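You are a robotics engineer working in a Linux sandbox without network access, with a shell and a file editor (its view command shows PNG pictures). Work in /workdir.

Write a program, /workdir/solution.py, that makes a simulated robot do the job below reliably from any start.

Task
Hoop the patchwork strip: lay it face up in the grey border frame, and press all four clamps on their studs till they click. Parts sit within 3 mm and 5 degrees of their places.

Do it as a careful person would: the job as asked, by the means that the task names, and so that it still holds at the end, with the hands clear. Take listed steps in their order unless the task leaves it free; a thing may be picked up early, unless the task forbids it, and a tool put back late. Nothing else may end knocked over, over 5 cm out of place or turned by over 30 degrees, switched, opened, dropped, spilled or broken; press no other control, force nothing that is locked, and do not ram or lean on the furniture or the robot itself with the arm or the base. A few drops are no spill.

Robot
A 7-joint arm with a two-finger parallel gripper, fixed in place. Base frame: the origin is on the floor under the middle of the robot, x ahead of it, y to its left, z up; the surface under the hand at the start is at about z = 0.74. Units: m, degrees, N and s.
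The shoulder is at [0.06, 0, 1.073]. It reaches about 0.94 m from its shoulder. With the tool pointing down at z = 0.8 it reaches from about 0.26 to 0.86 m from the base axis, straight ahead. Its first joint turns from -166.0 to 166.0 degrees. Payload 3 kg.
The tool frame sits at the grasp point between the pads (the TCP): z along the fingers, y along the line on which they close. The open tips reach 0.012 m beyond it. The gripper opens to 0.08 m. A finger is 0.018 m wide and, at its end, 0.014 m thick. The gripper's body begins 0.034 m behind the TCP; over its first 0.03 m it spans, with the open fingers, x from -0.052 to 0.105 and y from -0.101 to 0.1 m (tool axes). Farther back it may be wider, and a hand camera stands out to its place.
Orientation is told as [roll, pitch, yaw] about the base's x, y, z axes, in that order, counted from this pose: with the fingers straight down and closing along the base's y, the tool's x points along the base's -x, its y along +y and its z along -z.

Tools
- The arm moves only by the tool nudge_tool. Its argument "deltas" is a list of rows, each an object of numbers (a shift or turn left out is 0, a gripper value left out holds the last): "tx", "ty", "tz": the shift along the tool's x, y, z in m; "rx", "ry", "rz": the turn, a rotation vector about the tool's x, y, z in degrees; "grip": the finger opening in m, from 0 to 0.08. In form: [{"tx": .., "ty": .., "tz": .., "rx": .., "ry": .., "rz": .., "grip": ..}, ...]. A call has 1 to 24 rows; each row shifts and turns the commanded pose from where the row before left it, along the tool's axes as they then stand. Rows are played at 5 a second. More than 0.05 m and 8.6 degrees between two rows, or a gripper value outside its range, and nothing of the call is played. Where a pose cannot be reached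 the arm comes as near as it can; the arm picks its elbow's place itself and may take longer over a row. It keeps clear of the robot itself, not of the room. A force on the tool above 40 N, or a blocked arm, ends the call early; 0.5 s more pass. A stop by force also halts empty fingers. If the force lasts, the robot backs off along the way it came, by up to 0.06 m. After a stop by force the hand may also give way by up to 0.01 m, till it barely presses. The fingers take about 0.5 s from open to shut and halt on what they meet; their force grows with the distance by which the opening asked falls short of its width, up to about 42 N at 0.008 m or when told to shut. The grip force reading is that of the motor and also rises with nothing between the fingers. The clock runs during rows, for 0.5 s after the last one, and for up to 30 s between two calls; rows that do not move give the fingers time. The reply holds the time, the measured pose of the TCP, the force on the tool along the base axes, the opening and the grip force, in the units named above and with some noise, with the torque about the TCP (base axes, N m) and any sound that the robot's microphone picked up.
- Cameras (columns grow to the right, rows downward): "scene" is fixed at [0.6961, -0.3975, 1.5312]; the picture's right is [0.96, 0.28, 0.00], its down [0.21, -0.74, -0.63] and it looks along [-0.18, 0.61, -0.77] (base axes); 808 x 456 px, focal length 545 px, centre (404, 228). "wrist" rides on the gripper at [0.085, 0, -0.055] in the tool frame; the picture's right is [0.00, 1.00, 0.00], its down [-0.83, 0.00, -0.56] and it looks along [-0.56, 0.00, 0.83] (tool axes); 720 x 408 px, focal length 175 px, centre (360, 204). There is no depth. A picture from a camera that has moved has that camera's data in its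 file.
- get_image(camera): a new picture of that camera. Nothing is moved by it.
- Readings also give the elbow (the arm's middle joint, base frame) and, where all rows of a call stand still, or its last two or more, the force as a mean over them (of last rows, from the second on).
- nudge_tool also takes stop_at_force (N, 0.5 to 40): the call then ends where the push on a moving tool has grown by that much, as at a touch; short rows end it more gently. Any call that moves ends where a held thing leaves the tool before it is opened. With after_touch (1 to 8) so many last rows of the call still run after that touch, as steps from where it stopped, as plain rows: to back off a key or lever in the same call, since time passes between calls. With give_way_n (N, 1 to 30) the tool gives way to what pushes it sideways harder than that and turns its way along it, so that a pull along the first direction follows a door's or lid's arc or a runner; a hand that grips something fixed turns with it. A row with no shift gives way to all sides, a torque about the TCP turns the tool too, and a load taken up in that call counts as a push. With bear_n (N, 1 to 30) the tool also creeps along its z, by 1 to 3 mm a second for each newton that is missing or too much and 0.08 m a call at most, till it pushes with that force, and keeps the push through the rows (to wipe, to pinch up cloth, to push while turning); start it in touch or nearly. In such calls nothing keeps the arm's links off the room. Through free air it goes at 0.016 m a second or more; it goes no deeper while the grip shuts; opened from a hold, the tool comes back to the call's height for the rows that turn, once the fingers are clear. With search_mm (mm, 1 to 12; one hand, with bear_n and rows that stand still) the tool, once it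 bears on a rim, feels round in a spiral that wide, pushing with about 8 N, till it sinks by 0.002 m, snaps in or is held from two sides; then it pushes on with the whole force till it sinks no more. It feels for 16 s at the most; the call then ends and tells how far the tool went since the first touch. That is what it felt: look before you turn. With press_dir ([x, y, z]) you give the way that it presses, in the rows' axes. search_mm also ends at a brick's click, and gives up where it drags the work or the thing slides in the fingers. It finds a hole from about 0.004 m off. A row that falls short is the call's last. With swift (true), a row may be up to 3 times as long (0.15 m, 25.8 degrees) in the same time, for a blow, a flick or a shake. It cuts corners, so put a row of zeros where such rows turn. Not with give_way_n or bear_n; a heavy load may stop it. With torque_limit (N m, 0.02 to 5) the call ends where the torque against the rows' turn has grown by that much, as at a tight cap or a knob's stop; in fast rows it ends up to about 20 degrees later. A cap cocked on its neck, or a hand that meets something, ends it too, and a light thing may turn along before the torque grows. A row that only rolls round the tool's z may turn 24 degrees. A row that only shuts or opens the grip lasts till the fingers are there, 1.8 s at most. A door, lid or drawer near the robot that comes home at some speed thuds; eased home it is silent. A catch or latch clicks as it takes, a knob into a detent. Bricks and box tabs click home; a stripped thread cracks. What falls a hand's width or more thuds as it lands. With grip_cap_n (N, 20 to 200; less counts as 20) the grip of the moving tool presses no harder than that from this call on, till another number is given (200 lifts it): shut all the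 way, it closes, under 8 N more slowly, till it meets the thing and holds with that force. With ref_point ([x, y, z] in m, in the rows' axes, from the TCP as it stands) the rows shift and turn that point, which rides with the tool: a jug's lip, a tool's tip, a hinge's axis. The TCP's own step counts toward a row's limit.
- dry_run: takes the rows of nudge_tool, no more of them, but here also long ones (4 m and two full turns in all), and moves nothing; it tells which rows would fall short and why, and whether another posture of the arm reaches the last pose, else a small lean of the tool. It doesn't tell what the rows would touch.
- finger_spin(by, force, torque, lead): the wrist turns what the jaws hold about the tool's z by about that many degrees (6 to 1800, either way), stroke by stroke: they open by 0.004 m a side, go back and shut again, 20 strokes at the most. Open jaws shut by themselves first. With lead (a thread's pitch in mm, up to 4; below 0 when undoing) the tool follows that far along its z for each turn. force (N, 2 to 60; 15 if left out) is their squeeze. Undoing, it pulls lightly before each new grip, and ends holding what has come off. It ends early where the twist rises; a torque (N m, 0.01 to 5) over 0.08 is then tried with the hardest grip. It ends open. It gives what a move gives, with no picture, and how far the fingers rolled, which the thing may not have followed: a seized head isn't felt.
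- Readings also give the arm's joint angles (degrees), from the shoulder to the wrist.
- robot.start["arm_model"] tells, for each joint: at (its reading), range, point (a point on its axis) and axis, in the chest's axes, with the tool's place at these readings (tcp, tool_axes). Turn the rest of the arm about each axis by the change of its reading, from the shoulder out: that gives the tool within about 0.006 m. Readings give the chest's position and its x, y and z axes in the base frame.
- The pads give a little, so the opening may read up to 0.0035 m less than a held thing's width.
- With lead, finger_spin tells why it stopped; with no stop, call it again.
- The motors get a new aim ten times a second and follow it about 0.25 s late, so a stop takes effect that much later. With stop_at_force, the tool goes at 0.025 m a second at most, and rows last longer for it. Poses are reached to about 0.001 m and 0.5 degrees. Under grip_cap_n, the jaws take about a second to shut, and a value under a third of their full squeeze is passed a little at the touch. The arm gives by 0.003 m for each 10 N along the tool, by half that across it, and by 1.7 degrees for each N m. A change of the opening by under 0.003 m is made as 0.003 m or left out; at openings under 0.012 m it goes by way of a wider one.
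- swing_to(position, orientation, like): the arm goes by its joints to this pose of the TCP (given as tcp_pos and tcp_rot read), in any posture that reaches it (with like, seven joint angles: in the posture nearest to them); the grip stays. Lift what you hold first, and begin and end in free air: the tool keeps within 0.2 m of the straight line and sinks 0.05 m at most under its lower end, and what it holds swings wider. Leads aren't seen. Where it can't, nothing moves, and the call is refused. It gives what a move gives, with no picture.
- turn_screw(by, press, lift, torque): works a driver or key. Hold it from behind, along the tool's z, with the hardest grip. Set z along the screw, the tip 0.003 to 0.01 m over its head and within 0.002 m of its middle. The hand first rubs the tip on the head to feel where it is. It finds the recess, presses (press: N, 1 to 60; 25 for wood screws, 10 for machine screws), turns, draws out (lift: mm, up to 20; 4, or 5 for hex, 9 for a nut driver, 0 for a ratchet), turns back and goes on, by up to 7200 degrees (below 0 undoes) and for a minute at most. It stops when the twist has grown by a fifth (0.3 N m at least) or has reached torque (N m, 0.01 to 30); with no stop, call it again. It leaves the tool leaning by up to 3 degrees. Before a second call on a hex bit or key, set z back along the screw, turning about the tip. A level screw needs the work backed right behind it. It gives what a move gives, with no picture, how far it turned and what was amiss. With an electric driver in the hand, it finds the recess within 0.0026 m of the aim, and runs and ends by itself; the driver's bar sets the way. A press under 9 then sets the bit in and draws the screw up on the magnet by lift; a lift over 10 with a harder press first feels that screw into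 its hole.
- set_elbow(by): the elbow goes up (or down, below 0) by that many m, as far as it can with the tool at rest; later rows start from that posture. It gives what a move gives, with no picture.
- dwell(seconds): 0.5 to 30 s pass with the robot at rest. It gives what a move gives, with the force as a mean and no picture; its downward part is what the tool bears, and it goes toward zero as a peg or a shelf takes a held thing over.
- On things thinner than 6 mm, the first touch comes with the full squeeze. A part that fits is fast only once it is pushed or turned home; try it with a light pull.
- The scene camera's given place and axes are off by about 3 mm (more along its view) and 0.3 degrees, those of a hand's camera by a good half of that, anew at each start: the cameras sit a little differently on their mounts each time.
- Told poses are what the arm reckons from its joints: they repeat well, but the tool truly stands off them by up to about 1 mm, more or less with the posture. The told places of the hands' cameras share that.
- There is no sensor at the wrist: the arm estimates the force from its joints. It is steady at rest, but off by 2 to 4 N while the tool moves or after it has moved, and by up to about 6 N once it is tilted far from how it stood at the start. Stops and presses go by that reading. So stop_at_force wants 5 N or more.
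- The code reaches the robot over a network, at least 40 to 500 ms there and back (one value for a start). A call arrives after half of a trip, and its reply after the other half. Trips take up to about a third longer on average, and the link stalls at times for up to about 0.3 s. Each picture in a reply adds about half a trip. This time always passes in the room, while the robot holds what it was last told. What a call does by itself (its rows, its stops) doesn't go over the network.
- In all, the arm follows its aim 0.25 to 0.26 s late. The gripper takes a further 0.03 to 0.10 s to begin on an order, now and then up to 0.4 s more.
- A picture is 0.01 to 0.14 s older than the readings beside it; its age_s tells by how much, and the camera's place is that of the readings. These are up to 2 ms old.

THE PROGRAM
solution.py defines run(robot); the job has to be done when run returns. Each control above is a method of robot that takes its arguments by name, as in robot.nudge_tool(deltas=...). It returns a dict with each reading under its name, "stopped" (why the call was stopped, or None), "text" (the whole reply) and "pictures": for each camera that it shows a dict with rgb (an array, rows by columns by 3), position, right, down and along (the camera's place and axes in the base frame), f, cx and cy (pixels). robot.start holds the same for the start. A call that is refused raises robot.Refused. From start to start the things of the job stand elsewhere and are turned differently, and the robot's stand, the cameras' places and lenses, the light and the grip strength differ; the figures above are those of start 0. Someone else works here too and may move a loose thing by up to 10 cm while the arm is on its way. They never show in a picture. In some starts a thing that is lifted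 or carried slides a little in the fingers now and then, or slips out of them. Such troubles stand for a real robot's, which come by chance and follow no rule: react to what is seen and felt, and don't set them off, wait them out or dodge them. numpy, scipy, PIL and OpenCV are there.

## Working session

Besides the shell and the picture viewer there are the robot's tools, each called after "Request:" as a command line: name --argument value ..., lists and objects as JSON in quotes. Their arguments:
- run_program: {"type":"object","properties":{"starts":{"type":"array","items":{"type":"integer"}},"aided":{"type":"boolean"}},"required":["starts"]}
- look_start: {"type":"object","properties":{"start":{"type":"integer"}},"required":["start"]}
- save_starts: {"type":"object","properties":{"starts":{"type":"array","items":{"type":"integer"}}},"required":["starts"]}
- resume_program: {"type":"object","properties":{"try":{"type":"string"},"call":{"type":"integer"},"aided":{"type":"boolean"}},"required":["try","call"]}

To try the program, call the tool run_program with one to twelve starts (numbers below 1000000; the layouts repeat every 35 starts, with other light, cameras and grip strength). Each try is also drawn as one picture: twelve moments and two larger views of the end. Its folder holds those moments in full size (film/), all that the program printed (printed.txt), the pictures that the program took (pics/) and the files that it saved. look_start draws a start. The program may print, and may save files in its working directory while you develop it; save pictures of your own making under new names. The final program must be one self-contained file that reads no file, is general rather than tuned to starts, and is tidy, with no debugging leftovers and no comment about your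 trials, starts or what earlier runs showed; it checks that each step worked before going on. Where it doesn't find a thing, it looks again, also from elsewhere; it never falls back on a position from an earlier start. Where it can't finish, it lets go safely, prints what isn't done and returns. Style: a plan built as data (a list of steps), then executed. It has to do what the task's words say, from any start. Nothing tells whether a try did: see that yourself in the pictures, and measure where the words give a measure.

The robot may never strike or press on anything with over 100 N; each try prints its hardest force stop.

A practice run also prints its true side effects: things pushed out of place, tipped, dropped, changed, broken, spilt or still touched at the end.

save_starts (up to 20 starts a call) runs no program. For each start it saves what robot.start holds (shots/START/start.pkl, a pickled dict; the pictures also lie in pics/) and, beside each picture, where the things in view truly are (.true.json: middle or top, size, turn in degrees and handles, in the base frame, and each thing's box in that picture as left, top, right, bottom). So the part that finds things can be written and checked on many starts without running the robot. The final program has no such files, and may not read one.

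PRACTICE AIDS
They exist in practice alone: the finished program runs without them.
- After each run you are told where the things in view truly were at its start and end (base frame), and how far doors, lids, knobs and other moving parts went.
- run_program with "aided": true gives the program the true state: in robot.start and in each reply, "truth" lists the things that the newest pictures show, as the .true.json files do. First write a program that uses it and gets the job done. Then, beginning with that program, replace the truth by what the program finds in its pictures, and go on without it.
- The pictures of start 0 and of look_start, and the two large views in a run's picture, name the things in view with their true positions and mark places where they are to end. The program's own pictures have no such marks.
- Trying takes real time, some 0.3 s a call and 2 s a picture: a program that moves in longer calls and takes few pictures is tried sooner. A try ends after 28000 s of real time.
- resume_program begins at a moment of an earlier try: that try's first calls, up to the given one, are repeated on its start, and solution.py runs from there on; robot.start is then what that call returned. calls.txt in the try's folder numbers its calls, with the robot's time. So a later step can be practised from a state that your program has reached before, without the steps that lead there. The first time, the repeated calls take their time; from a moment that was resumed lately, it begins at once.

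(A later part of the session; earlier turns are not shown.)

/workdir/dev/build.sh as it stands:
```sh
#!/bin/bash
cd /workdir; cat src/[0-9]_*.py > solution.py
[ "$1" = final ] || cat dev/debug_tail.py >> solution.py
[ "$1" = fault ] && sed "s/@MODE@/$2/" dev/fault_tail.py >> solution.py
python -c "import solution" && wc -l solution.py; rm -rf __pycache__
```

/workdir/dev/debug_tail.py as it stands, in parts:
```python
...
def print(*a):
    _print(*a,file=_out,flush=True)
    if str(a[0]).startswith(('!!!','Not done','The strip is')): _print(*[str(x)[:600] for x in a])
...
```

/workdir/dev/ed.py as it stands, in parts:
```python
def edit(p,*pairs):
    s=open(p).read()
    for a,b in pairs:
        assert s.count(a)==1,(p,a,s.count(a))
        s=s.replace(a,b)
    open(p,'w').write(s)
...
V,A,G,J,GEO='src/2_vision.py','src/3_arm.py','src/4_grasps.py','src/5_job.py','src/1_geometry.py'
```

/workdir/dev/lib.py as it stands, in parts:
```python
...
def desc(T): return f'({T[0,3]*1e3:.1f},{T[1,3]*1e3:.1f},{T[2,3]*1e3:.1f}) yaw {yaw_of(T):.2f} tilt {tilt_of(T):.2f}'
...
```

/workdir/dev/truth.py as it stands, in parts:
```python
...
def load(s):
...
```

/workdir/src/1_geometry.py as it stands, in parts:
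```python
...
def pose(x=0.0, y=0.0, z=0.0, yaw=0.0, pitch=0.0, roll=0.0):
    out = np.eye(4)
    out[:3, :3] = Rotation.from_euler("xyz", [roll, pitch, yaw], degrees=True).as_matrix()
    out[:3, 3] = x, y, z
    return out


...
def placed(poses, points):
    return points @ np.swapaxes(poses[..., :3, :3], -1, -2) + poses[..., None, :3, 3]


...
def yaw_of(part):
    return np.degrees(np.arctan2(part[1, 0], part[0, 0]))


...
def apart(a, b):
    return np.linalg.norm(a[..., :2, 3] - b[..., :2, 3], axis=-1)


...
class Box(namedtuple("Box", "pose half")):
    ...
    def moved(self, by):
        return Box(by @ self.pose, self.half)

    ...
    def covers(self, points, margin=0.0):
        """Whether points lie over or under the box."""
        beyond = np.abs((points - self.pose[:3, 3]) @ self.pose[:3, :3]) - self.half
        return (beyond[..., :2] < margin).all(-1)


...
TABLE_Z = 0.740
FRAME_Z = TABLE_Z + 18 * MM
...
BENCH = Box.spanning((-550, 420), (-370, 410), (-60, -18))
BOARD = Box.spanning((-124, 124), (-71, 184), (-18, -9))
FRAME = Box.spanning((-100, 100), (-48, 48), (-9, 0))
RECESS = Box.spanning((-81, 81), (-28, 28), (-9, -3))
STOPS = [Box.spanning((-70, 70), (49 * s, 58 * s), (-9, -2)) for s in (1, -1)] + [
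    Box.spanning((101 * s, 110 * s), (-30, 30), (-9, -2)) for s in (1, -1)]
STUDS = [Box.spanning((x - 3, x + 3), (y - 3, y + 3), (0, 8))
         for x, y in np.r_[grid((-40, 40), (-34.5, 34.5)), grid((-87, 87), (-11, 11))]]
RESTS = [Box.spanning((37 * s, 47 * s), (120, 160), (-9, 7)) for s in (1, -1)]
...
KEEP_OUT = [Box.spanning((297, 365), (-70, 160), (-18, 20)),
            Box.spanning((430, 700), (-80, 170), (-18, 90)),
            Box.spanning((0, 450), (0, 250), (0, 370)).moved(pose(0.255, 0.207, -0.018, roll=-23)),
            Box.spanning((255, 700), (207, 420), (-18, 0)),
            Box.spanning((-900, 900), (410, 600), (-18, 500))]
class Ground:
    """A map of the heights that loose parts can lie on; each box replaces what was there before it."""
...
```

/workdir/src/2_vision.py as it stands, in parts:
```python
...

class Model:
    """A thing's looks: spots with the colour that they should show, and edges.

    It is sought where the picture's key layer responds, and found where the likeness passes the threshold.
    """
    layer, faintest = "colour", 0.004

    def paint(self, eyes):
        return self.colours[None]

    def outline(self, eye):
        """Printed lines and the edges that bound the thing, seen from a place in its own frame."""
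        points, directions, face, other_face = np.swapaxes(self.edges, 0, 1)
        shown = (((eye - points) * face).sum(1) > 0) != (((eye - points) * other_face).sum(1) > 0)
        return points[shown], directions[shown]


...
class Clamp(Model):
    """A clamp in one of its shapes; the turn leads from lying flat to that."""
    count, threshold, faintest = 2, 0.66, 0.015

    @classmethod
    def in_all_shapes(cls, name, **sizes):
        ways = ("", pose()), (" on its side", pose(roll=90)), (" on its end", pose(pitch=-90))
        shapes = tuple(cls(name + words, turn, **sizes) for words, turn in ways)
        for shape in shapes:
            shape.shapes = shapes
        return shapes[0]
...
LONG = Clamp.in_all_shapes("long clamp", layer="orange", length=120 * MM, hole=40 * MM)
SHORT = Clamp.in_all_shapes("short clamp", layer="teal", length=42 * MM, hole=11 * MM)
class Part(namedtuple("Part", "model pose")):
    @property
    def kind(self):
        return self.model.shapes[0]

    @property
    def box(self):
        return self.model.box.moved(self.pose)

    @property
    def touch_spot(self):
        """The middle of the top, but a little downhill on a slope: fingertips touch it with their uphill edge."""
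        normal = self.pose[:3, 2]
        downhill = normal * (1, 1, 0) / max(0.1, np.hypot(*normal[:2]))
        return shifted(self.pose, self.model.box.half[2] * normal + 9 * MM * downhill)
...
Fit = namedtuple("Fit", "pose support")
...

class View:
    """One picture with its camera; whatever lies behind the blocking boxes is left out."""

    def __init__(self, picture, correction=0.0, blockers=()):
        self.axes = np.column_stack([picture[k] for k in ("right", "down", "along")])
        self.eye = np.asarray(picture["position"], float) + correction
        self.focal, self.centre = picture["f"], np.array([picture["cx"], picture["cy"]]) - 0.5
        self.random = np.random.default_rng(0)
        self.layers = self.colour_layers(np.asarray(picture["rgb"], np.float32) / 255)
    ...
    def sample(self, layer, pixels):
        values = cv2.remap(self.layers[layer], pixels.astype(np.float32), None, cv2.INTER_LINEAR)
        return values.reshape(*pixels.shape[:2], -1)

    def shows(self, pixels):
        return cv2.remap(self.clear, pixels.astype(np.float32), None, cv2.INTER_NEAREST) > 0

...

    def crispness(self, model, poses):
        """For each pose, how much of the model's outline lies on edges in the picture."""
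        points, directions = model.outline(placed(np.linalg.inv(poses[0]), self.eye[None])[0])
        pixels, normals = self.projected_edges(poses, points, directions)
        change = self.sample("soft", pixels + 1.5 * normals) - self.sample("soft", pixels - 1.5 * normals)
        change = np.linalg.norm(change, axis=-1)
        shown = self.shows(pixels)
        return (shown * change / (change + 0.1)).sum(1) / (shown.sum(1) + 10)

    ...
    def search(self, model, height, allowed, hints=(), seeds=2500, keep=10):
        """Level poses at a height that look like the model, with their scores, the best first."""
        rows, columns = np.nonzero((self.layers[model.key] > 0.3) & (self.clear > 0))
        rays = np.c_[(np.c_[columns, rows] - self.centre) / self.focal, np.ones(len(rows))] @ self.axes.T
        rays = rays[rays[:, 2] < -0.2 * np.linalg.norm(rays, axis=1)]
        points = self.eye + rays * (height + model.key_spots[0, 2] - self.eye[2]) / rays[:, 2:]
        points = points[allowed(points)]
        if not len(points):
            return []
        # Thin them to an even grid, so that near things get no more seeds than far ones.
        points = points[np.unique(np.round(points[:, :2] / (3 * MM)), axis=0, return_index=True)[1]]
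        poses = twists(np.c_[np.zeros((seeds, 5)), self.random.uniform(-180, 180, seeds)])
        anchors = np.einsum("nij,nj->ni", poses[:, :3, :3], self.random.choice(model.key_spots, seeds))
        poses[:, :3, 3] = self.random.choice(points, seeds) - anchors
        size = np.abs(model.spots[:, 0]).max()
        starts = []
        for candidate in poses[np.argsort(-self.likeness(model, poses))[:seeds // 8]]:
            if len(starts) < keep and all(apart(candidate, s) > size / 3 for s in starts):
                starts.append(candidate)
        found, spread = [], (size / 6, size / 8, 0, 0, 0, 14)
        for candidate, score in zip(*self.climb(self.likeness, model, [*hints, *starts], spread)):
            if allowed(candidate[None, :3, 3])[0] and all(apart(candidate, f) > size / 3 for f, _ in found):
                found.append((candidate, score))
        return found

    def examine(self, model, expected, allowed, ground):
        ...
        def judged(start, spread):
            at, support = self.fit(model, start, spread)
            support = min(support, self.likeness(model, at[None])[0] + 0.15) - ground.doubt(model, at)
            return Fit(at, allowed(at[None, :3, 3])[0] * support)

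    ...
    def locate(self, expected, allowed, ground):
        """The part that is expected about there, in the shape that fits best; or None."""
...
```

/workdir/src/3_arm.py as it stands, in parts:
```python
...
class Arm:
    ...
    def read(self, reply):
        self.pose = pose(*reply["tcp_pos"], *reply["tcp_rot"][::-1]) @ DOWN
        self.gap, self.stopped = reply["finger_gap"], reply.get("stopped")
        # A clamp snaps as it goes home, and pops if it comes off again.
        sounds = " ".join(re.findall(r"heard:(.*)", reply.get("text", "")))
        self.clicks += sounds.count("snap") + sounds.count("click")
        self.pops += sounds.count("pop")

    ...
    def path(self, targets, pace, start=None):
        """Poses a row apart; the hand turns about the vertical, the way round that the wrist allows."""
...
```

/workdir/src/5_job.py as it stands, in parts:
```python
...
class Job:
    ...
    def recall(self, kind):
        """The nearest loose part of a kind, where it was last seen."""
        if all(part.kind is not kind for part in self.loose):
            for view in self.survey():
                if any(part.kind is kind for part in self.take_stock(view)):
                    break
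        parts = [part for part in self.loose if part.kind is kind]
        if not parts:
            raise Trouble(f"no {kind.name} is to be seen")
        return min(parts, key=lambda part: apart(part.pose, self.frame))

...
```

View /workdir/dev/a.png

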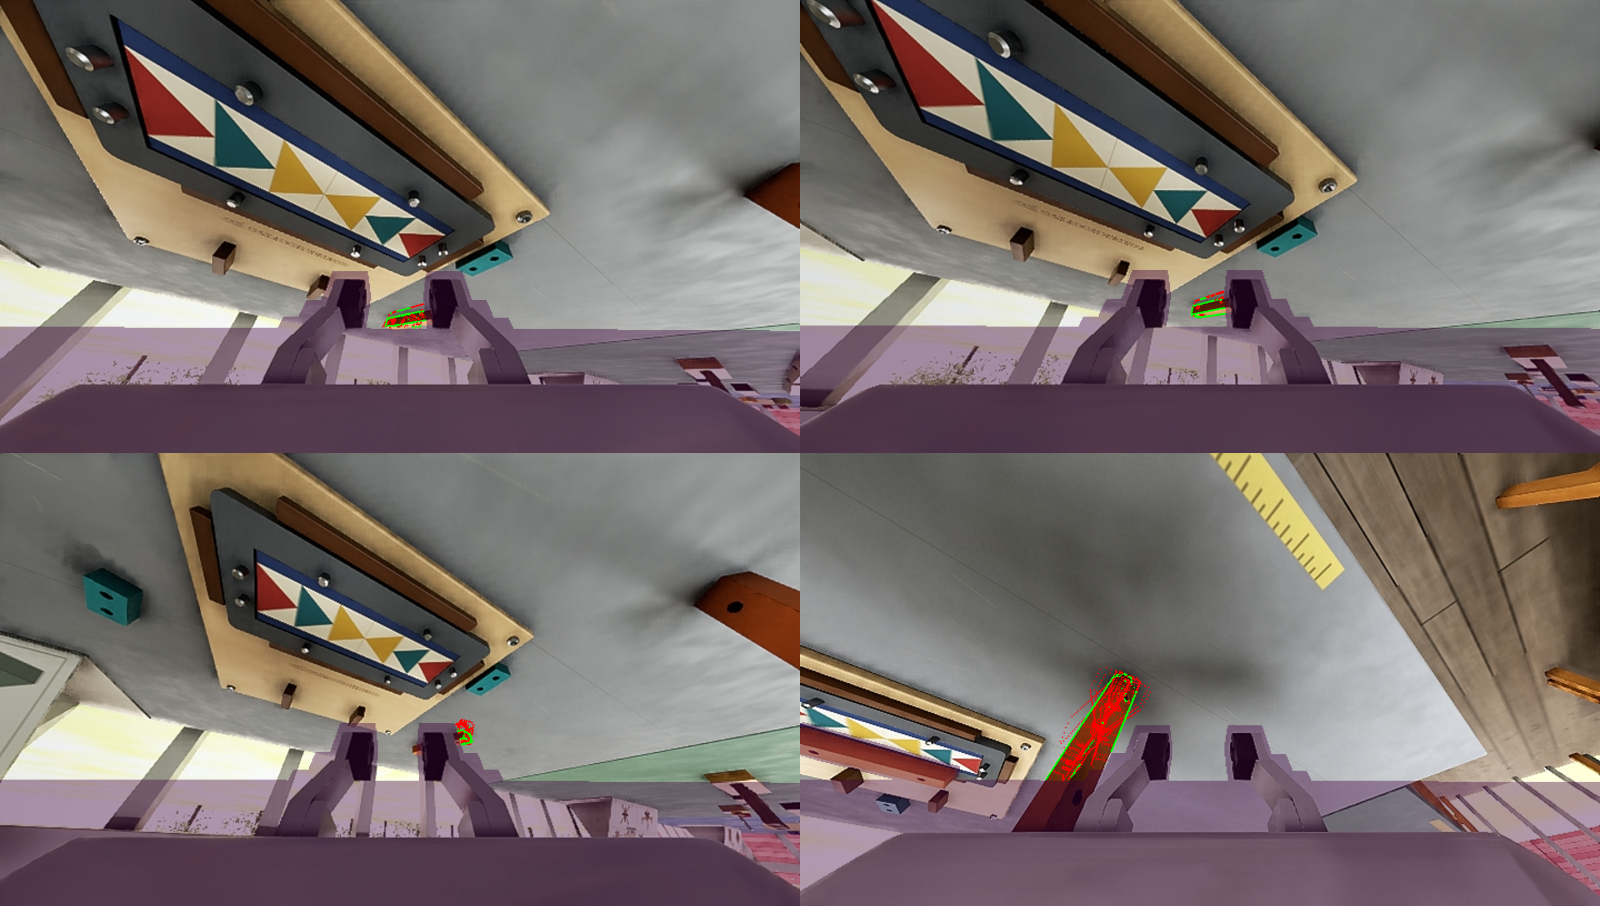

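```bash
cd /workdir; cp -r src old/src_039; python - <<'E'
import sys; sys.path.insert(0,'dev')
from ed import *
edit(V,
('''    It is sought where the picture's key layer responds, and found where the likeness passes the threshold.
    """
    layer, faintest = "colour", 0.004
''','''    It is sought where the picture's key layer responds, and found where the likeness passes the threshold.
    Its key spots have to respond with at least the palest value, which tells an orange clamp from bare wood.
    """
    layer, faintest, palest = "colour", 0.004, 0.0
''') ) if False else None
import re
g=open(GEO).read(); v=open(V).read()
print('Model in', 'GEO' if 'class Model' in g else 'V', '| View in', 'GEO' if 'class View' in g else 'V')
E
cat dev/ed.py
```

```text
Model in V | View in V
def edit(p,*pairs):
    s=open(p).read()
    for a,b in pairs:
        assert s.count(a)==1,(p,a,s.count(a))
        s=s.replace(a,b)
    open(p,'w').write(s)
def between(p,a,b,new):
    s=open(p).read(); i=s.index(a); j=s.index(b,i) if b else len(s)
    open(p,'w').write(s[:i]+new+s[j:])
V,A,G,J,GEO='src/2_vision.py','src/3_arm.py','src/4_grasps.py','src/5_job.py','src/1_geometry.py'
```

```bash
cd /workdir; python - <<'E'
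import sys; sys.path.insert(0,'dev')
from ed import *
edit(V,
('''    It is sought where the picture's key layer responds, and found where the likeness passes the threshold.
    """
    layer, faintest = "colour", 0.004
''','''    It is sought where the picture's key layer responds, and found where the likeness passes the threshold.
    Its key colour has to be more vivid than the palest value, which tells an orange clamp from bare wood.
    """
    layer, faintest, palest = "colour", 0.004, 0.0
'''),
('count, threshold, faintest = 2, 0.66, 0.015','count, threshold, faintest, palest = 2, 0.66, 0.015, 0.5'),
('''    def crispness(self, model, poses):''','''    def admits(self, model, at, allowed):
        """Whether a pose lies in the allowed region, and the model's key colour is vivid enough there."""
        pixels = self.pixels(placed(at[None], model.key_spots))
        response = self.sample(model.key, pixels)[..., 0] * self.shows(pixels)
        return allowed(at[None, :3, 3])[0] and np.percentile(response, 85) >= model.palest

    def crispness(self, model, poses):'''),
('if allowed(candidate[None, :3, 3])[0] and all(','if self.admits(model, candidate, allowed) and all('),
('return Fit(at, allowed(at[None, :3, 3])[0] * support)','return Fit(at, self.admits(model, at, allowed) * support)'),
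('''    @property
    def touch_spot(self):''','''    @property
    def stands(self):
        return self.model is not self.kind and self.model.box.half[2] > self.model.box.half[0]

    @property
    def touch_spot(self):'''),
)
edit(J,
('''        """The nearest loose part of a kind, where it was last seen."""''','''        """A loose part of a kind, where it was last seen: one that stands up in the way, else the nearest."""'''),
('return min(parts, key=lambda part: apart(part.pose, self.frame))','return min(parts, key=lambda part: (not part.stands, apart(part.pose, self.frame)))'))
edit(V,('return self.model is not self.kind and self.model.box.half[2] > self.model.box.half[0]','return self.model.box.half[2] > self.model.box.half[0]'))
E
cat > dev/t14.py <<'E'
exec(open('/workdir/dev/lib.py').read())
# rerun locate on all clear_frame views, and take_stock-like search on the start pictures
n_hit=0;n=0
for d in sorted(glob.glob('/workdir/runs/03*')):
    try: L=pickle.load(open(d+'/views.pkl','rb'))
    except Exception: continue
    jig=None
    for k,e in enumerate(L):
        for f in e['fits']:
            if f[0]=='frame' and k<4: jig=pose(*f[3][:2,3],FRAME_Z,yaw_of(f[3]))
        if 'clear_frame/view' not in e['who'] or jig is None: continue
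        if not any(f[0].startswith('long') for f in e['fits']): continue
        v=View(e['pic'],e['correction'],[Box(*b) for b in e['blockers']])
        g=Ground([box.moved(jig) for box in [BOARD, *STOPS, FRAME, RECESS, *STUDS, *RESTS]])
        t=time.time()
        p=v.locate(Part(LONG,jig),functools.partial(FRAME.moved(jig).covers,margin=.02),g); n+=1
        if p: print(d[-12:],k,p.model.name,desc(np.linalg.inv(jig)@p.pose),'%.1fs'%(time.time()-t))
print(n)
E
time python dev/t14.py
```

```text
/035_start76 4 long clamp (3.5,-51.8,7.6) yaw 23.72 tilt 9.84 2.6s
/035_start76 7 long clamp (1.5,45.6,8.9) yaw 168.13 tilt 18.16 2.5s
/036_start76 5 long clamp (3.8,-51.7,7.7) yaw -156.14 tilt 9.97 2.6s
/036_start76 8 long clamp (1.7,44.5,10.0) yaw 168.39 tilt 14.76 2.8s
39
real	3m13.756s
user	3m6.791s
sys	0m1.048s
```

```bash
cd /workdir; cat > dev/t15.py <<'E'
exec(open('/workdir/dev/lib.py').read())
seen=set(); res={'long clamp':[],'short clamp':[]}
for d in sorted(glob.glob('/workdir/runs/0*'),reverse=True):
    s=int(d.split('start')[1])
    if s in seen: continue
    try: L=pickle.load(open(d+'/views.pkl','rb'))
    except Exception: continue
    jig=None
    for k,e in enumerate(L[:4]):
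        for f in e['fits']:
            if f[0]=='frame' and len(f)>4: jig=pose(*f[3][:2,3],FRAME_Z,yaw_of(f[3]))
    if jig is None: continue
    seen.add(s); e=L[0]
    v=View(e['pic'],e['correction'],[Box(*b) for b in e['blockers']])
    def on(points):
        points = placed(np.linalg.inv(jig), points)
        return BENCH.covers(points) & ~np.any([box.covers(points) for box in KEEP_OUT], axis=0)
    for m in (LONG,SHORT):
        m.palest=0
        for at,sc in v.search(m,TABLE_Z+.007,on):
            if sc>m.threshold:
                px=v.pixels(placed(at[None],m.key_spots)); r=np.percentile(v.sample(m.key,px)[...,0]*v.shows(px),85)
                res[m.name].append((round(float(r),2),round(float(sc),2),s,np.round((np.linalg.inv(jig)@at)[:2,3]*1e3).tolist()))
for k,r in res.items(): print(k,len(r),len(seen),sorted(r)[:14])
E
time python dev/t15.py
```

```text
long clamp 146 66 [(0.51, 0.79, 30, [-158.0, -143.0]), (0.63, 0.74, 52, [-213.0, 87.0]), (0.63, 0.76, 98, [-253.0, -44.0]), (0.68, 0.84, 40, [43.0, -119.0]), (0.68, 0.84, 52, [-183.0, 67.0]), (0.82, 0.82, 69, [-104.0, -109.0]), (0.85, 0.87, 55, [-213.0, -183.0]), (0.86, 0.86, 50, [-177.0, -3.0]), (0.88, 0.86, 37, [-204.0, 80.0]), (0.92, 0.85, 59, [-114.0, -142.0]), (0.93, 0.87, 49, [164.0, -33.0]), (0.94, 0.66, 49, [166.0, -1.0]), (0.95, 0.83, 38, [-224.0, 165.0]), (0.96, 0.85, 11, [240.0, 70.0])]
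short clamp 143 66 [(1.0, 0.66, 46, [235.0, -43.0]), (1.0, 0.66, 56, [142.0, 232.0]), (1.0, 0.66, 64, [-98.0, -108.0]), (1.0, 0.67, 97, [151.0, 15.0]), (1.0, 0.68, 41, [-90.0, -156.0]), (1.0, 0.69, 58, [223.0, 112.0]), (1.0, 0.71, 95, [132.0, 228.0]), (1.0, 0.72, 47, [213.0, 5.0]), (1.0, 0.72, 64, [148.0, -22.0]), (1.0, 0.74, 76, [-66.0, -7.0]), (1.0, 0.75, 76, [-128.0, 4.0]), (1.0, 0.75, 95, [126.0, 236.0]), (1.0, 0.76, 64, [151.0, -32.0]), (1.0, 0.84, 57, [-199.0, 144.0])]
real	0m33.345s
user	0m31.055s
sys	0m1.359s
```

```bash
cd /workdir; sed -i 's/2, 0.66, 0.015, 0.5$/2, 0.66, 0.015, 0.48/' src/2_vision.py; grep -n "palest" src/*.py; dev/build.sh
```

```text
src/2_vision.py:48:    Its key colour has to be more vivid than the palest value, which tells an orange clamp from bare wood.
src/2_vision.py:50:    layer, faintest, palest = "colour", 0.004, 0.0
src/2_vision.py:116:    count, threshold, faintest, palest = 2, 0.66, 0.015, 0.48
src/2_vision.py:277:        return allowed(at[None, :3, 3])[0] and np.percentile(response, 85) >= model.palest
1566 solution.py
```

Request:
run_program --starts '[100,101,102,103,104,105,106,107,108,109]'

```text
start 100: the program ran to its end; ended at 532 s after 268 calls; force stops 1, the hardest at 47 N; side effects: none; picture: runs/040_start100/film.png
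truly, at the start (base frame, m): patchwork strip middle [0.753, 0.187, 0.766], turned -90.0 degrees; long frame clamp middle [0.465, 0.348, 0.747], turned 11.0 degrees; long frame clamp middle [0.691, -0.074, 0.747], turned -168.0 degrees; short frame clamp middle [0.74, 0.39, 0.747], turned 63.0 degrees; short frame clamp middle [0.493, 0.274, 0.747], turned -16.0 degrees
truly, at the end (base frame, m): patchwork strip middle [0.614, 0.187, 0.756], turned -90.0 degrees; long frame clamp middle [0.648, 0.187, 0.765], turned 90.0 degrees; long frame clamp middle [0.58, 0.187, 0.765], turned -90.0 degrees; short frame clamp middle [0.614, 0.101, 0.765], turned 91.0 degrees; short frame clamp middle [0.613, 0.274, 0.765], turned -90.0 degrees; border frame middle [0.614, 0.187, 0.758], turned -90.0 degrees; number ring middle [0.632, -0.143, 0.76], turned -90.0 degrees; thumb nut middle [0.58, -0.143, 0.762], turned -90.0 degrees; tension spring middle [0.684, -0.143, 0.766], turned -90.0 degrees; parts board middle [0.658, -0.143, 0.752], turned 0.0 degrees; spring cup middle [0.736, -0.143, 0.76], turned -90.0 degrees; tensioner block middle [0.648, -0.283, 0.788], turned -90.0 degrees
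!!!!! 68.3 the arm was stopped: stopped in row 6: the held thing left the tool; the commanded pose is now the measured one
!!!!! 88.4 the arm was stopped: stopped in row 4: the held thing left the tool; the commanded pose is now the measured one
!!!!! 351.6 the long clamp did not click
!!!!! 406.6 the arm was stopped: stopped in row 6: the held thing left the tool; the commanded pose is now the measured one
!!! clicks 4 pops 0 searches 2 smooth 0 aside 5 drag 0 tip-press 0 turned 2
The strip is hooped.

start 101: the program ran to its end; ended at 261 s after 131 calls; force stops 0; side effects: none; picture: runs/040_start101/film.png
truly, at the start (base frame, m): patchwork strip middle [0.753, 0.087, 0.766], turned -90.0 degrees; long frame clamp middle [0.769, 0.263, 0.747], turned -170.0 degrees; long frame clamp middle [0.851, -0.043, 0.747], turned 86.0 degrees; short frame clamp middle [0.826, 0.199, 0.747], turned 160.0 degrees; short frame clamp middle [0.667, -0.063, 0.747], turned -19.0 degrees; border frame middle [0.613, 0.087, 0.758], turned -90.0 degrees
truly, at the end (base frame, m): patchwork strip middle [0.614, 0.086, 0.756], turned -90.0 degrees; long frame clamp middle [0.647, 0.087, 0.765], turned 90.0 degrees; long frame clamp middle [0.579, 0.086, 0.765], turned -90.0 degrees; short frame clamp middle [0.614, 0.0, 0.765], turned 90.0 degrees; short frame clamp middle [0.613, 0.173, 0.765], turned 90.0 degrees; border frame middle [0.613, 0.086, 0.758], turned -90.0 degrees; number ring middle [0.632, -0.243, 0.76], turned -90.0 degrees; thumb nut middle [0.58, -0.243, 0.762], turned -90.0 degrees; tension spring middle [0.684, -0.243, 0.766], turned -90.0 degrees; parts board middle [0.658, -0.243, 0.752], turned 0.0 degrees; spring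 cup middle [0.736, -0.243, 0.76], turned -90.0 degrees; tensioner block middle [0.648, -0.383, 0.788], turned -90.0 degrees
!!! clicks 4 pops 0 searches 3 smooth 1 aside 1 drag 0 tip-press 0 turned 0
The strip is hooped.

start 102: the program ran to its end; ended at 190 s after 111 calls; force stops 0; side effects: none; picture: runs/040_start102/film.png
truly, at the start (base frame, m): patchwork strip middle [0.753, 0.087, 0.766], turned -90.0 degrees; long frame clamp middle [0.717, 0.39, 0.747], turned -164.0 degrees; long frame clamp middle [0.653, -0.104, 0.747], turned 161.0 degrees; short frame clamp middle [0.487, 0.15, 0.747], turned -20.0 degrees; short frame clamp middle [0.532, -0.096, 0.747], turned -134.0 degrees; thumb nut middle [0.58, -0.243, 0.762], turned -90.0 degrees; number ring middle [0.632, -0.243, 0.76], turned -90.0 degrees; tension spring middle [0.684, -0.243, 0.766], turned -90.0 degrees; parts board middle [0.658, -0.243, 0.752], turned 0.0 degrees; spring cup middle [0.736, -0.243, 0.76], turned -90.0 degrees; tensioner block middle [0.648, -0.383, 0.788], turned -90.0 degrees; border frame middle [0.613, 0.087, 0.758], turned -90.0 degrees
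truly, at the end (base frame, m): patchwork strip middle [0.614, 0.087, 0.756], turned -90.0 degrees; long frame clamp middle [0.58, 0.087, 0.765], turned 90.0 degrees; long frame clamp middle [0.648, 0.087, 0.765], turned 90.0 degrees; short frame clamp middle [0.614, 0.173, 0.765], turned -90.0 degrees; short frame clamp middle [0.614, 0.0, 0.765], turned -91.0 degrees; border frame middle [0.614, 0.087, 0.758], turned -90.0 degrees; number ring middle [0.632, -0.243, 0.76], turned -90.0 degrees; thumb nut middle [0.58, -0.243, 0.762], turned -90.0 degrees; tension spring middle [0.684, -0.243, 0.766], turned -90.0 degrees; parts board middle [0.658, -0.243, 0.752], turned 0.0 degrees; spring cup middle [0.736, -0.243, 0.76], turned -90.0 degrees; tensioner block middle [0.648, -0.383, 0.788], turned -90.0 degrees
!!! clicks 4 pops 0 searches 1 smooth 0 aside 0 drag 0 tip-press 0 turned 0
The strip is hooped.

start 103: the program ran to its end; ended at 220 s after 129 calls; force stops 0; side effects: none; picture: runs/040_start103/film.png
truly, at the start (base frame, m): patchwork strip middle [0.753, 0.087, 0.766], turned -90.0 degrees; long frame clamp middle [0.618, 0.33, 0.747], turned 85.0 degrees; long frame clamp middle [0.476, -0.088, 0.747], turned -162.0 degrees; short frame clamp middle [0.859, 0.257, 0.747], turned 97.0 degrees; short frame clamp middle [0.721, -0.074, 0.747], turned 66.0 degrees; border frame middle [0.613, 0.087, 0.758], turned -90.0 degrees; thumb nut middle [0.58, -0.243, 0.762], turned -90.0 degrees; number ring middle [0.632, -0.243, 0.76], turned -90.0 degrees; tension spring middle [0.684, -0.243, 0.766], turned -90.0 degrees; parts board middle [0.658, -0.243, 0.752], turned 0.0 degrees; spring cup middle [0.736, -0.243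, 0.76], turned -90.0 degrees
truly, at the end (base frame, m): patchwork strip middle [0.614, 0.086, 0.756], turned -90.0 degrees; long frame clamp middle [0.58, 0.086, 0.765], turned 90.0 degrees; long frame clamp middle [0.648, 0.086, 0.765], turned -90.0 degrees; short frame clamp middle [0.614, 0.0, 0.765], turned 90.0 degrees; short frame clamp middle [0.614, 0.173, 0.765], turned 90.0 degrees; border frame middle [0.614, 0.086, 0.758], turned -90.0 degrees; number ring middle [0.632, -0.243, 0.76], turned -90.0 degrees; thumb nut middle [0.58, -0.243, 0.762], turned -90.0 degrees; tension spring middle [0.684, -0.243, 0.766], turned -90.0 degrees; parts board middle [0.658, -0.243, 0.752], turned 0.0 degrees; spring cup middle [0.736, -0.243, 0.76], turned -90.0 degrees; tensioner block middle [0.648, -0.383, 0.788], turned -90.0 degrees
!!! clicks 4 pops 0 searches 2 smooth 1 aside 1 drag 0 tip-press 0 turned 0
The strip is hooped.

start 104: the program ran to its end; ended at 277 s after 144 calls; force stops 1, the hardest at 43 N; side effects: none; picture: runs/040_start104/film.png
truly, at the start (base frame, m): patchwork strip middle [0.753, 0.287, 0.766], turned -90.0 degrees; long frame clamp middle [0.512, 0.391, 0.747], turned 107.0 degrees; long frame clamp middle [0.392, 0.249, 0.747], turned 133.0 degrees; short frame clamp middle [0.711, 0.565, 0.747], turned -163.0 degrees; short frame clamp middle [0.818, 0.193, 0.747], turned -153.0 degrees; thumb nut middle [0.58, -0.043, 0.762], turned -90.0 degrees; number ring middle [0.632, -0.043, 0.76], turned -90.0 degrees; parts board middle [0.658, -0.043, 0.752], turned 0.0 degrees; tension spring middle [0.684, -0.043, 0.766], turned -90.0 degrees; tensioner block middle [0.648, -0.183, 0.788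], turned -90.0 degrees; spring cup middle [0.736, -0.043, 0.76], turned -90.0 degrees; scrap tray middle [0.598, -0.333, 0.749], turned -90.0 degrees; rusty disc middle [0.758, -0.193, 0.742], turned -90.0 degrees; border frame middle [0.613, 0.287, 0.758], turned -90.0 degrees
truly, at the end (base frame, m): patchwork strip middle [0.613, 0.288, 0.756], turned -90.0 degrees; long frame clamp middle [0.647, 0.287, 0.765], turned 90.0 degrees; long frame clamp middle [0.579, 0.288, 0.765], turned 90.0 degrees; short frame clamp middle [0.613, 0.201, 0.765], turned 90.0 degrees; short frame clamp middle [0.614, 0.374, 0.765], turned -90.0 degrees; border frame middle [0.613, 0.288, 0.758], turned -90.0 degrees; number ring middle [0.632, -0.043, 0.76], turned -90.0 degrees; thumb nut middle [0.58, -0.043, 0.762], turned -90.0 degrees; tension spring middle [0.684, -0.043, 0.766], turned -90.0 degrees; parts board middle [0.658, -0.043, 0.752], turned 0.0 degrees; spring cup middle [0.736, -0.043, 0.76], turned -90.0 degrees; tensioner block middle [0.648, -0.183, 0.788], turned -90.0 degrees
!!! clicks 4 pops 0 searches 1 smooth 1 aside 2 drag 0 tip-press 0 turned 0
The strip is hooped.

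start 105: the program ran to its end; ended at 264 s after 142 calls; force stops 0; side effects: none; picture: runs/040_start105/film.png
truly, at the start (base frame, m): patchwork strip middle [0.753, 0.187, 0.766], turned -90.0 degrees; long frame clamp middle [0.755, 0.402, 0.747], turned -30.0 degrees; long frame clamp middle [0.622, -0.051, 0.747], turned 145.0 degrees; short frame clamp middle [0.643, 0.386, 0.747], turned 150.0 degrees; short frame clamp middle [0.856, 0.039, 0.747], turned 47.0 degrees; thumb nut middle [0.58, -0.143, 0.762], turned -90.0 degrees; number ring middle [0.632, -0.143, 0.76], turned -90.0 degrees; parts board middle [0.658, -0.143, 0.752], turned 0.0 degrees; tension spring middle [0.684, -0.143, 0.766], turned -90.0 degrees; tensioner block middle [0.648, -0.283, 0.788], turned -90.0 degrees
truly, at the end (base frame, m): patchwork strip middle [0.614, 0.187, 0.756], turned -90.0 degrees; long frame clamp middle [0.58, 0.187, 0.765], turned -90.0 degrees; long frame clamp middle [0.648, 0.187, 0.765], turned 90.0 degrees; short frame clamp middle [0.613, 0.274, 0.765], turned 90.0 degrees; short frame clamp middle [0.614, 0.101, 0.765], turned 89.0 degrees; border frame middle [0.614, 0.187, 0.758], turned -90.0 degrees; number ring middle [0.632, -0.143, 0.76], turned -90.0 degrees; thumb nut middle [0.58, -0.143, 0.762], turned -90.0 degrees; tension spring middle [0.684, -0.143, 0.766], turned -90.0 degrees; parts board middle [0.658, -0.143, 0.752], turned 0.0 degrees; spring cup middle [0.736, -0.143, 0.76], turned -90.0 degrees; tensioner block middle [0.648, -0.283, 0.788], turned -90.0 degrees
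!!!!! 121.2 the arm was stopped: stopped in row 5: the held thing left the tool; the commanded pose is now the measured one
!!! clicks 4 pops 0 searches 1 smooth 0 aside 2 drag 0 tip-press 0 turned 0
The strip is hooped.

start 106: the program ran to its end; ended at 263 s after 131 calls; force stops 0; side effects: none; picture: runs/040_start106/film.png
truly, at the start (base frame, m): patchwork strip middle [0.753, 0.287, 0.766], turned -90.0 degrees; long frame clamp middle [0.828, 0.287, 0.747], turned 82.0 degrees; long frame clamp middle [0.68, 0.088, 0.747], turned -107.0 degrees; short frame clamp middle [0.388, 0.324, 0.747], turned 147.0 degrees; short frame clamp middle [0.767, 0.071, 0.747], turned 42.0 degrees
truly, at the end (base frame, m): patchwork strip middle [0.613, 0.287, 0.756], turned -91.0 degrees; long frame clamp middle [0.579, 0.287, 0.765], turned 89.0 degrees; long frame clamp middle [0.647, 0.286, 0.765], turned -91.0 degrees; short frame clamp middle [0.614, 0.373, 0.765], turned 89.0 degrees; short frame clamp middle [0.612, 0.2, 0.765], turned 89.0 degrees; border frame middle [0.613, 0.287, 0.758], turned -91.0 degrees; number ring middle [0.632, -0.043, 0.76], turned -90.0 degrees; thumb nut middle [0.58, -0.043, 0.762], turned -90.0 degrees; tension spring middle [0.684, -0.043, 0.766], turned -90.0 degrees; parts board middle [0.658, -0.043, 0.752], turned 0.0 degrees; spring cup middle [0.736, -0.043, 0.76], turned -90.0 degrees; tensioner block middle [0.648, -0.183, 0.788], turned -90.0 degrees
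!!!!! 98.8 the fingers did not close on the long clamp
!!! clicks 4 pops 0 searches 2 smooth 0 aside 1 drag 0 tip-press 0 turned 0
The strip is hooped.

start 107: the program ran to its end; ended at 256 s after 120 calls; force stops 0; side effects: none; picture: runs/040_start107/film.png
truly, at the start (base frame, m): patchwork strip middle [0.803, 0.287, 0.766], turned -90.0 degrees; long frame clamp middle [0.737, 0.49, 0.747], turned -2.0 degrees; long frame clamp middle [0.696, 0.099, 0.747], turned -116.0 degrees; short frame clamp middle [0.59, 0.523, 0.747], turned -90.0 degrees; short frame clamp middle [0.782, 0.119, 0.747], turned 122.0 degrees; thumb nut middle [0.63, -0.043, 0.762], turned -90.0 degrees; number ring middle [0.682, -0.043, 0.76], turned -90.0 degrees; parts board middle [0.708, -0.043, 0.752], turned 0.0 degrees; tension spring middle [0.734, -0.043, 0.766], turned -90.0 degrees; tensioner block middle [0.698, -0.183, 0.788], turned -90.0 degrees; spring cup middle [0.786, -0.043, 0.76], turned -90.0 degrees; scrap tray middle [0.648, -0.333, 0.749], turned -90.0 degrees; rusty disc middle [0.808, -0.193, 0.742], turned -90.0 degrees; border frame middle [0.663, 0.287, 0.758], turned -90.0 degrees
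truly, at the end (base frame, m): patchwork strip middle [0.663, 0.288, 0.756], turned -90.0 degrees; long frame clamp middle [0.63, 0.288, 0.765], turned -90.0 degrees; long frame clamp middle [0.698, 0.288, 0.765], turned -90.0 degrees; short frame clamp middle [0.664, 0.201, 0.765], turned -90.0 degrees; short frame clamp middle [0.664, 0.374, 0.765], turned 90.0 degrees; border frame middle [0.664, 0.288, 0.758], turned -90.0 degrees; number ring middle [0.682, -0.043, 0.76], turned -90.0 degrees; thumb nut middle [0.63, -0.043, 0.762], turned -90.0 degrees; tension spring middle [0.734, -0.043, 0.766], turned -90.0 degrees; parts board middle [0.708, -0.043, 0.752], turned 0.0 degrees; spring cup middle [0.786, -0.043, 0.76], turned -90.0 degrees; tensioner block middle [0.698, -0.183, 0.788], turned -90.0 degrees
!!! clicks 4 pops 0 searches 0 smooth 0 aside 1 drag 0 tip-press 0 turned 0
The strip is hooped.

start 108: the program ran to its end; ended at 238 s after 126 calls; force stops 0; side effects: none; picture: runs/040_start108/film.png
truly, at the start (base frame, m): patchwork strip middle [0.753, 0.087, 0.766], turned -90.0 degrees; long frame clamp middle [0.784, 0.307, 0.747], turned 167.0 degrees; long frame clamp middle [0.584, -0.108, 0.747], turned 69.0 degrees; short frame clamp middle [0.603, 0.225, 0.747], turned 93.0 degrees; short frame clamp middle [0.696, -0.099, 0.747], turned 70.0 degrees; border frame middle [0.613, 0.087, 0.758], turned -90.0 degrees
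truly, at the end (base frame, m): patchwork strip middle [0.613, 0.087, 0.756], turned -90.0 degrees; long frame clamp middle [0.58, 0.087, 0.765], turned 90.0 degrees; long frame clamp middle [0.648, 0.087, 0.765], turned 90.0 degrees; short frame clamp middle [0.614, 0.173, 0.765], turned 90.0 degrees; short frame clamp middle [0.613, 0.0, 0.765], turned 89.0 degrees; border frame middle [0.614, 0.087, 0.758], turned -90.0 degrees; number ring middle [0.632, -0.243, 0.76], turned -90.0 degrees; thumb nut middle [0.58, -0.243, 0.762], turned -90.0 degrees; tension spring middle [0.684, -0.243, 0.766], turned -90.0 degrees; parts board middle [0.658, -0.243, 0.752], turned 0.0 degrees; spring cup middle [0.736, -0.243, 0.76], turned -90.0 degrees; tensioner block middle [0.648, -0.383, 0.788], turned -90.0 degrees
!!!!! 61.0 the fingers did not close on the long clamp
!!! clicks 4 pops 0 searches 0 smooth 0 aside 0 drag 0 tip-press 0 turned 0
The strip is hooped.

start 109: the program ran to its end; ended at 257 s after 120 calls; force stops 0; side effects: none; picture: runs/040_start109/film.png
truly, at the start (base frame, m): patchwork strip middle [0.753, 0.337, 0.766], turned -90.0 degrees; long frame clamp middle [0.707, 0.588, 0.747], turned 178.0 degrees; long frame clamp middle [0.576, 0.123, 0.747], turned -160.0 degrees; short frame clamp middle [0.421, 0.383, 0.747], turned 63.0 degrees; short frame clamp middle [0.753, 0.18, 0.747], turned 18.0 degrees; border frame middle [0.613, 0.337, 0.758], turned -90.0 degrees
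truly, at the end (base frame, m): patchwork strip middle [0.613, 0.337, 0.756], turned -90.0 degrees; long frame clamp middle [0.579, 0.338, 0.765], turned 90.0 degrees; long frame clamp middle [0.647, 0.338, 0.765], turned -90.0 degrees; short frame clamp middle [0.614, 0.424, 0.765], turned 90.0 degrees; short frame clamp middle [0.613, 0.251, 0.765], turned 91.0 degrees; border frame middle [0.613, 0.338, 0.758], turned -90.0 degrees; number ring middle [0.632, 0.007, 0.76], turned -90.0 degrees; thumb nut middle [0.58, 0.007, 0.762], turned -90.0 degrees; tension spring middle [0.684, 0.007, 0.766], turned -90.0 degrees; parts board middle [0.658, 0.007, 0.752], turned 0.0 degrees; spring cup middle [0.736, 0.007, 0.76], turned -90.0 degrees; tensioner block middle [0.648, -0.133, 0.788], turned -90.0 degrees
!!! clicks 4 pops 0 searches 2 smooth 0 aside 1 drag 0 tip-press 0 turned 0
The strip is hooped.
```

```bash
cd /workdir; for s in 106 108; do n=$(grep -n "did not close" runs/040_start$s/log.txt | head -1 | cut -d: -f1); sed -n "$((n-12)),$((n+22))p" runs/040_start$s/log.txt | grep -v "search\|sup 0.[0-6]" | cut -c1-230; echo ------; done
```

```text
87.2 bring/approach/hover/grip n2 [200] [0.8278, 0.2889, 0.8141] [-6.0, -10.1, 82.1] e[0.2, -0.2, -0.2]/0.1 F[-0.1, 0.7, 1.2] g0.0301/0.0 J[17, 67, 5, 52, 2, 50, -64]~-67 
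   pic15 measure/locate/examine/judged long clamp (827.7,287.3,746.6) y81.6 t0.1 sup 1.00 moved [-3.8, -0.5, -0.4, 0.0, -0.0, 0.0]
   MEASURED long clamp (-0.6,215.2,-11.4) y171.6 t0.1
   grasp c7.7 room2.1 off0 z11.6 lean-20 sl0 w22/34 stretch 0.711
90.2 hover/travel/move/follow n6  [0.8278, 0.2831, 0.8171] [0.1, -19.9, 81.4] e[0.6, -0.1, -0.4]/0.2 F[0.3, 2.7, -0.3] g0.0301/0.1 J[11, 69, 13, 51, 8, 54, -71]~-77 
91.3 bring/approach/hover/grip n2 [200] [0.8277, 0.2831, 0.817] [0.1, -19.9, 81.4] e[0.5, -0.1, -0.5]/0.2 F[0.4, 2.6, -0.2] g0.0342/0.1 J[11, 69, 13, 51, 8, 54, -71]~-77 
96.3 bring/pick/lower/follow n22 [8] [0.828, 0.2829, 0.7634] [0.2, -19.9, 81.4] e[0.8, -0.3, 0.9]/0.2 F[-0.9, 2.7, 4.0] g0.0342/0.0 J[11, 77, 13, 44, 8, 53, -72]~-78 
97.5 clamp/bring/pick/grip n2 [60] [0.8278, 0.2829, 0.7613] [0.2, -19.9, 81.4] e[0.6, -0.3, -1.2]/0.2 F[0.0, 1.9, 1.3] g0.0/27.8 J[12, 77, 13, 43, 8, 53, -72]~-78 
98.8 clamp/bring/pick/grip n2 [200] [0.8295, 0.2828, 0.7617] [-0.1, -20.0, 81.4] e[2.3, -0.4, -0.8]/0.3 F[4.3, 2.0, -0.7] g0.0333/0.0 J[12, 77, 13, 43, 8, 52, -72]~-78 
!!!!! 98.8 the fingers did not close on the long clamp
press on the near long clamp: the fingers did not close on the long clamp
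===== press on the near long clamp
100.8 recover/rise/move/follow n7  [0.8274, 0.283, 0.8011] [0.2, -19.9, 81.4] e[0.2, -0.2, -1.4]/0.2 F[-2.1, 1.8, 0.7] g0.0339/0.0 J[11, 71, 13, 49, 8, 53, -72]~-78 
102.1 recover/rise/move/follow n3  [0.8274, 0.2832, 0.8022] [0.2, -19.9, 81.4] e[0.2, -0.0, -0.3]/0.2 F[-1.4, 1.5, 0.1] g0.0339/0.1 J[11, 70, 13, 50, 8, 53, -71]~-77 
   grasp c7.7 room2.1 off0 z11.6 lean-20 sl0 w22/34 stretch 0.711
103.5 hover/travel/move/follow n3  [0.8272, 0.2833, 0.8168] [0.2, -19.9, 81.4] e[0.0, 0.1, -0.7]/0.2 F[-0.3, -0.1, 0.1] g0.0339/0.2 J[10, 69, 13, 51, 8, 53, -71]~-77 
   pic16 measure/locate/examine/judged long clamp (845.0,200.6,747.0) y-99.5 t1.2 sup 0.98 moved [4.9, 3.7, -6.5, 8.5, 5.5, 3.7]
------
50.5 hover/travel/move/follow n7  [0.5844, -0.1078, 0.8093] [0.0, 0.2, -111.0] e[0.6, -0.8, -0.7]/0.3 F[-0.3, -0.7, -0.2] g0.0632/0.1 J[22, 29, -31, 128, 31, 30, 78]~99 
51.7 bring/approach/hover/grip n2 [200] [0.5844, -0.1077, 0.8093] [0.0, 0.2, -110.9] e[0.5, -0.6, -0.7]/0.4 F[-0.2, -0.8, 0.0] g0.0342/0.0 J[22, 29, -31, 128, 31, 30, 78]~99 
   pic11 measure/locate/examine/judged long clamp (583.9,-107.5,746.5) y-111.6 t0.0 sup 0.99 moved [0.1, -0.1, -0.5, -0.0, -0.0, 0.1]
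   MEASURED long clamp (195.2,-28.7,-11.5) y-21.5 t0.0
   grasp c0.0 room5.4 off0 z3.0 lean0 sl0 w22/34 stretch 0.461
53.7 hover/travel/move/follow n3  [0.5844, -0.1077, 0.8093] [0.0, 0.2, -111.4] e[0.5, -0.2, -0.2]/0.3 F[-1.0, -1.2, -0.3] g0.0342/0.1 J[22, 29, -31, 128, 31, 30, 78]~99 
58.7 bring/pick/lower/follow n22 [8] [0.5845, -0.108, 0.7539] [0.0, 0.2, -111.5] e[0.6, -0.5, -0.6]/0.2 F[1.6, 1.6, 2.0] g0.0342/0.2 J[17, 37, -25, 126, 37, 25, 74]~99 
59.9 clamp/bring/pick/grip n2 [60] [0.5845, -0.108, 0.7539] [0.0, 0.2, -111.5] e[0.6, -0.5, -0.6]/0.2 F[1.6, 1.5, 2.3] g0.0/33.6 J[17, 37, -25, 126, 37, 25, 74]~99 
61.0 clamp/bring/pick/grip n2 [200] [0.5845, -0.108, 0.7539] [0.0, 0.2, -111.5] e[0.6, -0.5, -0.6]/0.2 F[1.5, 1.6, 1.9] g0.0339/0.0 J[17, 37, -25, 126, 37, 25, 74]~99 
!!!!! 61.0 the fingers did not close on the long clamp
press on the far long clamp: the fingers did not close on the long clamp
===== press on the far long clamp
63.0 recover/rise/move/follow n7  [0.5843, -0.1077, 0.7945] [0.0, 0.2, -111.4] e[0.4, -0.2, 0.0]/0.3 F[1.2, -2.3, 0.1] g0.0339/0.1 J[20, 31, -29, 128, 32, 28, 77]~99 
   grasp c0.0 room5.4 off0 z3.0 lean0 sl0 w22/34 stretch 0.461
64.2 hover/travel/move/follow n3  [0.5842, -0.108, 0.8088] [0.0, 0.2, -111.4] e[0.3, -0.5, -0.7]/0.3 F[1.6, 0.0, 0.0] g0.0339/0.0 J[22, 29, -31, 128, 31, 30, 78]~99 
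   pic12 measure/locate/examine/judged long clamp (499.7,-109.3,747.0) y72.1 t1.8 sup 0.99 moved [0.6, 4.9, -4.7, 13.3, -2.4, -2.6]
   pic12 measure/locate/examine/judged long clamp (498.4,-109.4,745.5) y71.6 t0.9 sup 1.00 moved [1.4, 1.0, -1.9, 11.7, 0.7, 0.4]
   pic12 measure/locate/examine/judged long clamp (499.9,-109.3,747.3) y72.2 t1.9 sup 0.97 moved [-0.9, 5.3, -5.2, 7.1, -3.1, -2.6]
   pic12 measure/locate/examine/judged long clamp (498.7,-109.2,745.8) y71.5 t0.8 sup 1.00 moved [0.9, 3.1, -3.7, 12.5, 0.6, 0.4]
   pic12 measure/locate/examine/judged long clamp (500.3,-109.3,747.7) y-107.6 t2.3 sup 0.92 moved [0.4, -5.0, -5.4, -11.5, 3.1, -3.1]
------
```

```bash
cd /workdir; dev/build.sh final; awk 'length>120{print FILENAME": "FNR": "length}' solution.py; python - <<'E'
import ast,re,collections
s=open('/workdir/solution.py').read(); t=ast.parse(s)
defs=set()
for n in ast.walk(t):
    if isinstance(n,(ast.FunctionDef,ast.ClassDef)): defs.add(n.name)
    if isinstance(n,ast.Name) and isinstance(n.ctx,ast.Store): defs.add(n.id)
    if isinstance(n,ast.Attribute) and isinstance(n.ctx,ast.Store): defs.add(n.attr)
    if isinstance(n,ast.arg): defs.add(n.arg)
    if isinstance(n,(ast.Import,ast.ImportFrom)): defs|={a.asname or a.name for a in n.names}
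used={n.id for n in ast.walk(t) if isinstance(n,ast.Name) and isinstance(n.ctx,ast.Load)}|{n.attr for n in ast.walk(t) if isinstance(n,ast.Attribute) and isinstance(n.ctx,ast.Load)}
print('unused',sorted(defs-used))
# unused locals/args per function
for f in ast.walk(t):
    if isinstance(f,ast.FunctionDef):
        st={n.id for n in ast.walk(f) if isinstance(n,ast.Name) and isinstance(n.ctx,ast.Store)}|{a.arg for a in f.args.args}
        ld={n.id for n in ast.walk(f) if isinstance(n,ast.Name) and isinstance(n.ctx,ast.Load)}
        u=st-ld-{'_','self'}
        if u: print(f.name,u)
print([ (f.name,f.end_lineno-f.lineno) for f in ast.walk(t) if isinstance(f,ast.FunctionDef) and f.end_lineno-f.lineno>24])
E
grep -n -i "start\b\|trial\|earlier\|debug\|todo" solution.py | grep "#\|\"\"\"" ; dev/build.sh
```

```text
1484 solution.py
unused ['_', '__init__', 'run']
paint {'eyes'}
[('find_jig', 35)]
703:        """Swing back into the posture of the start."""
1566 solution.py
```

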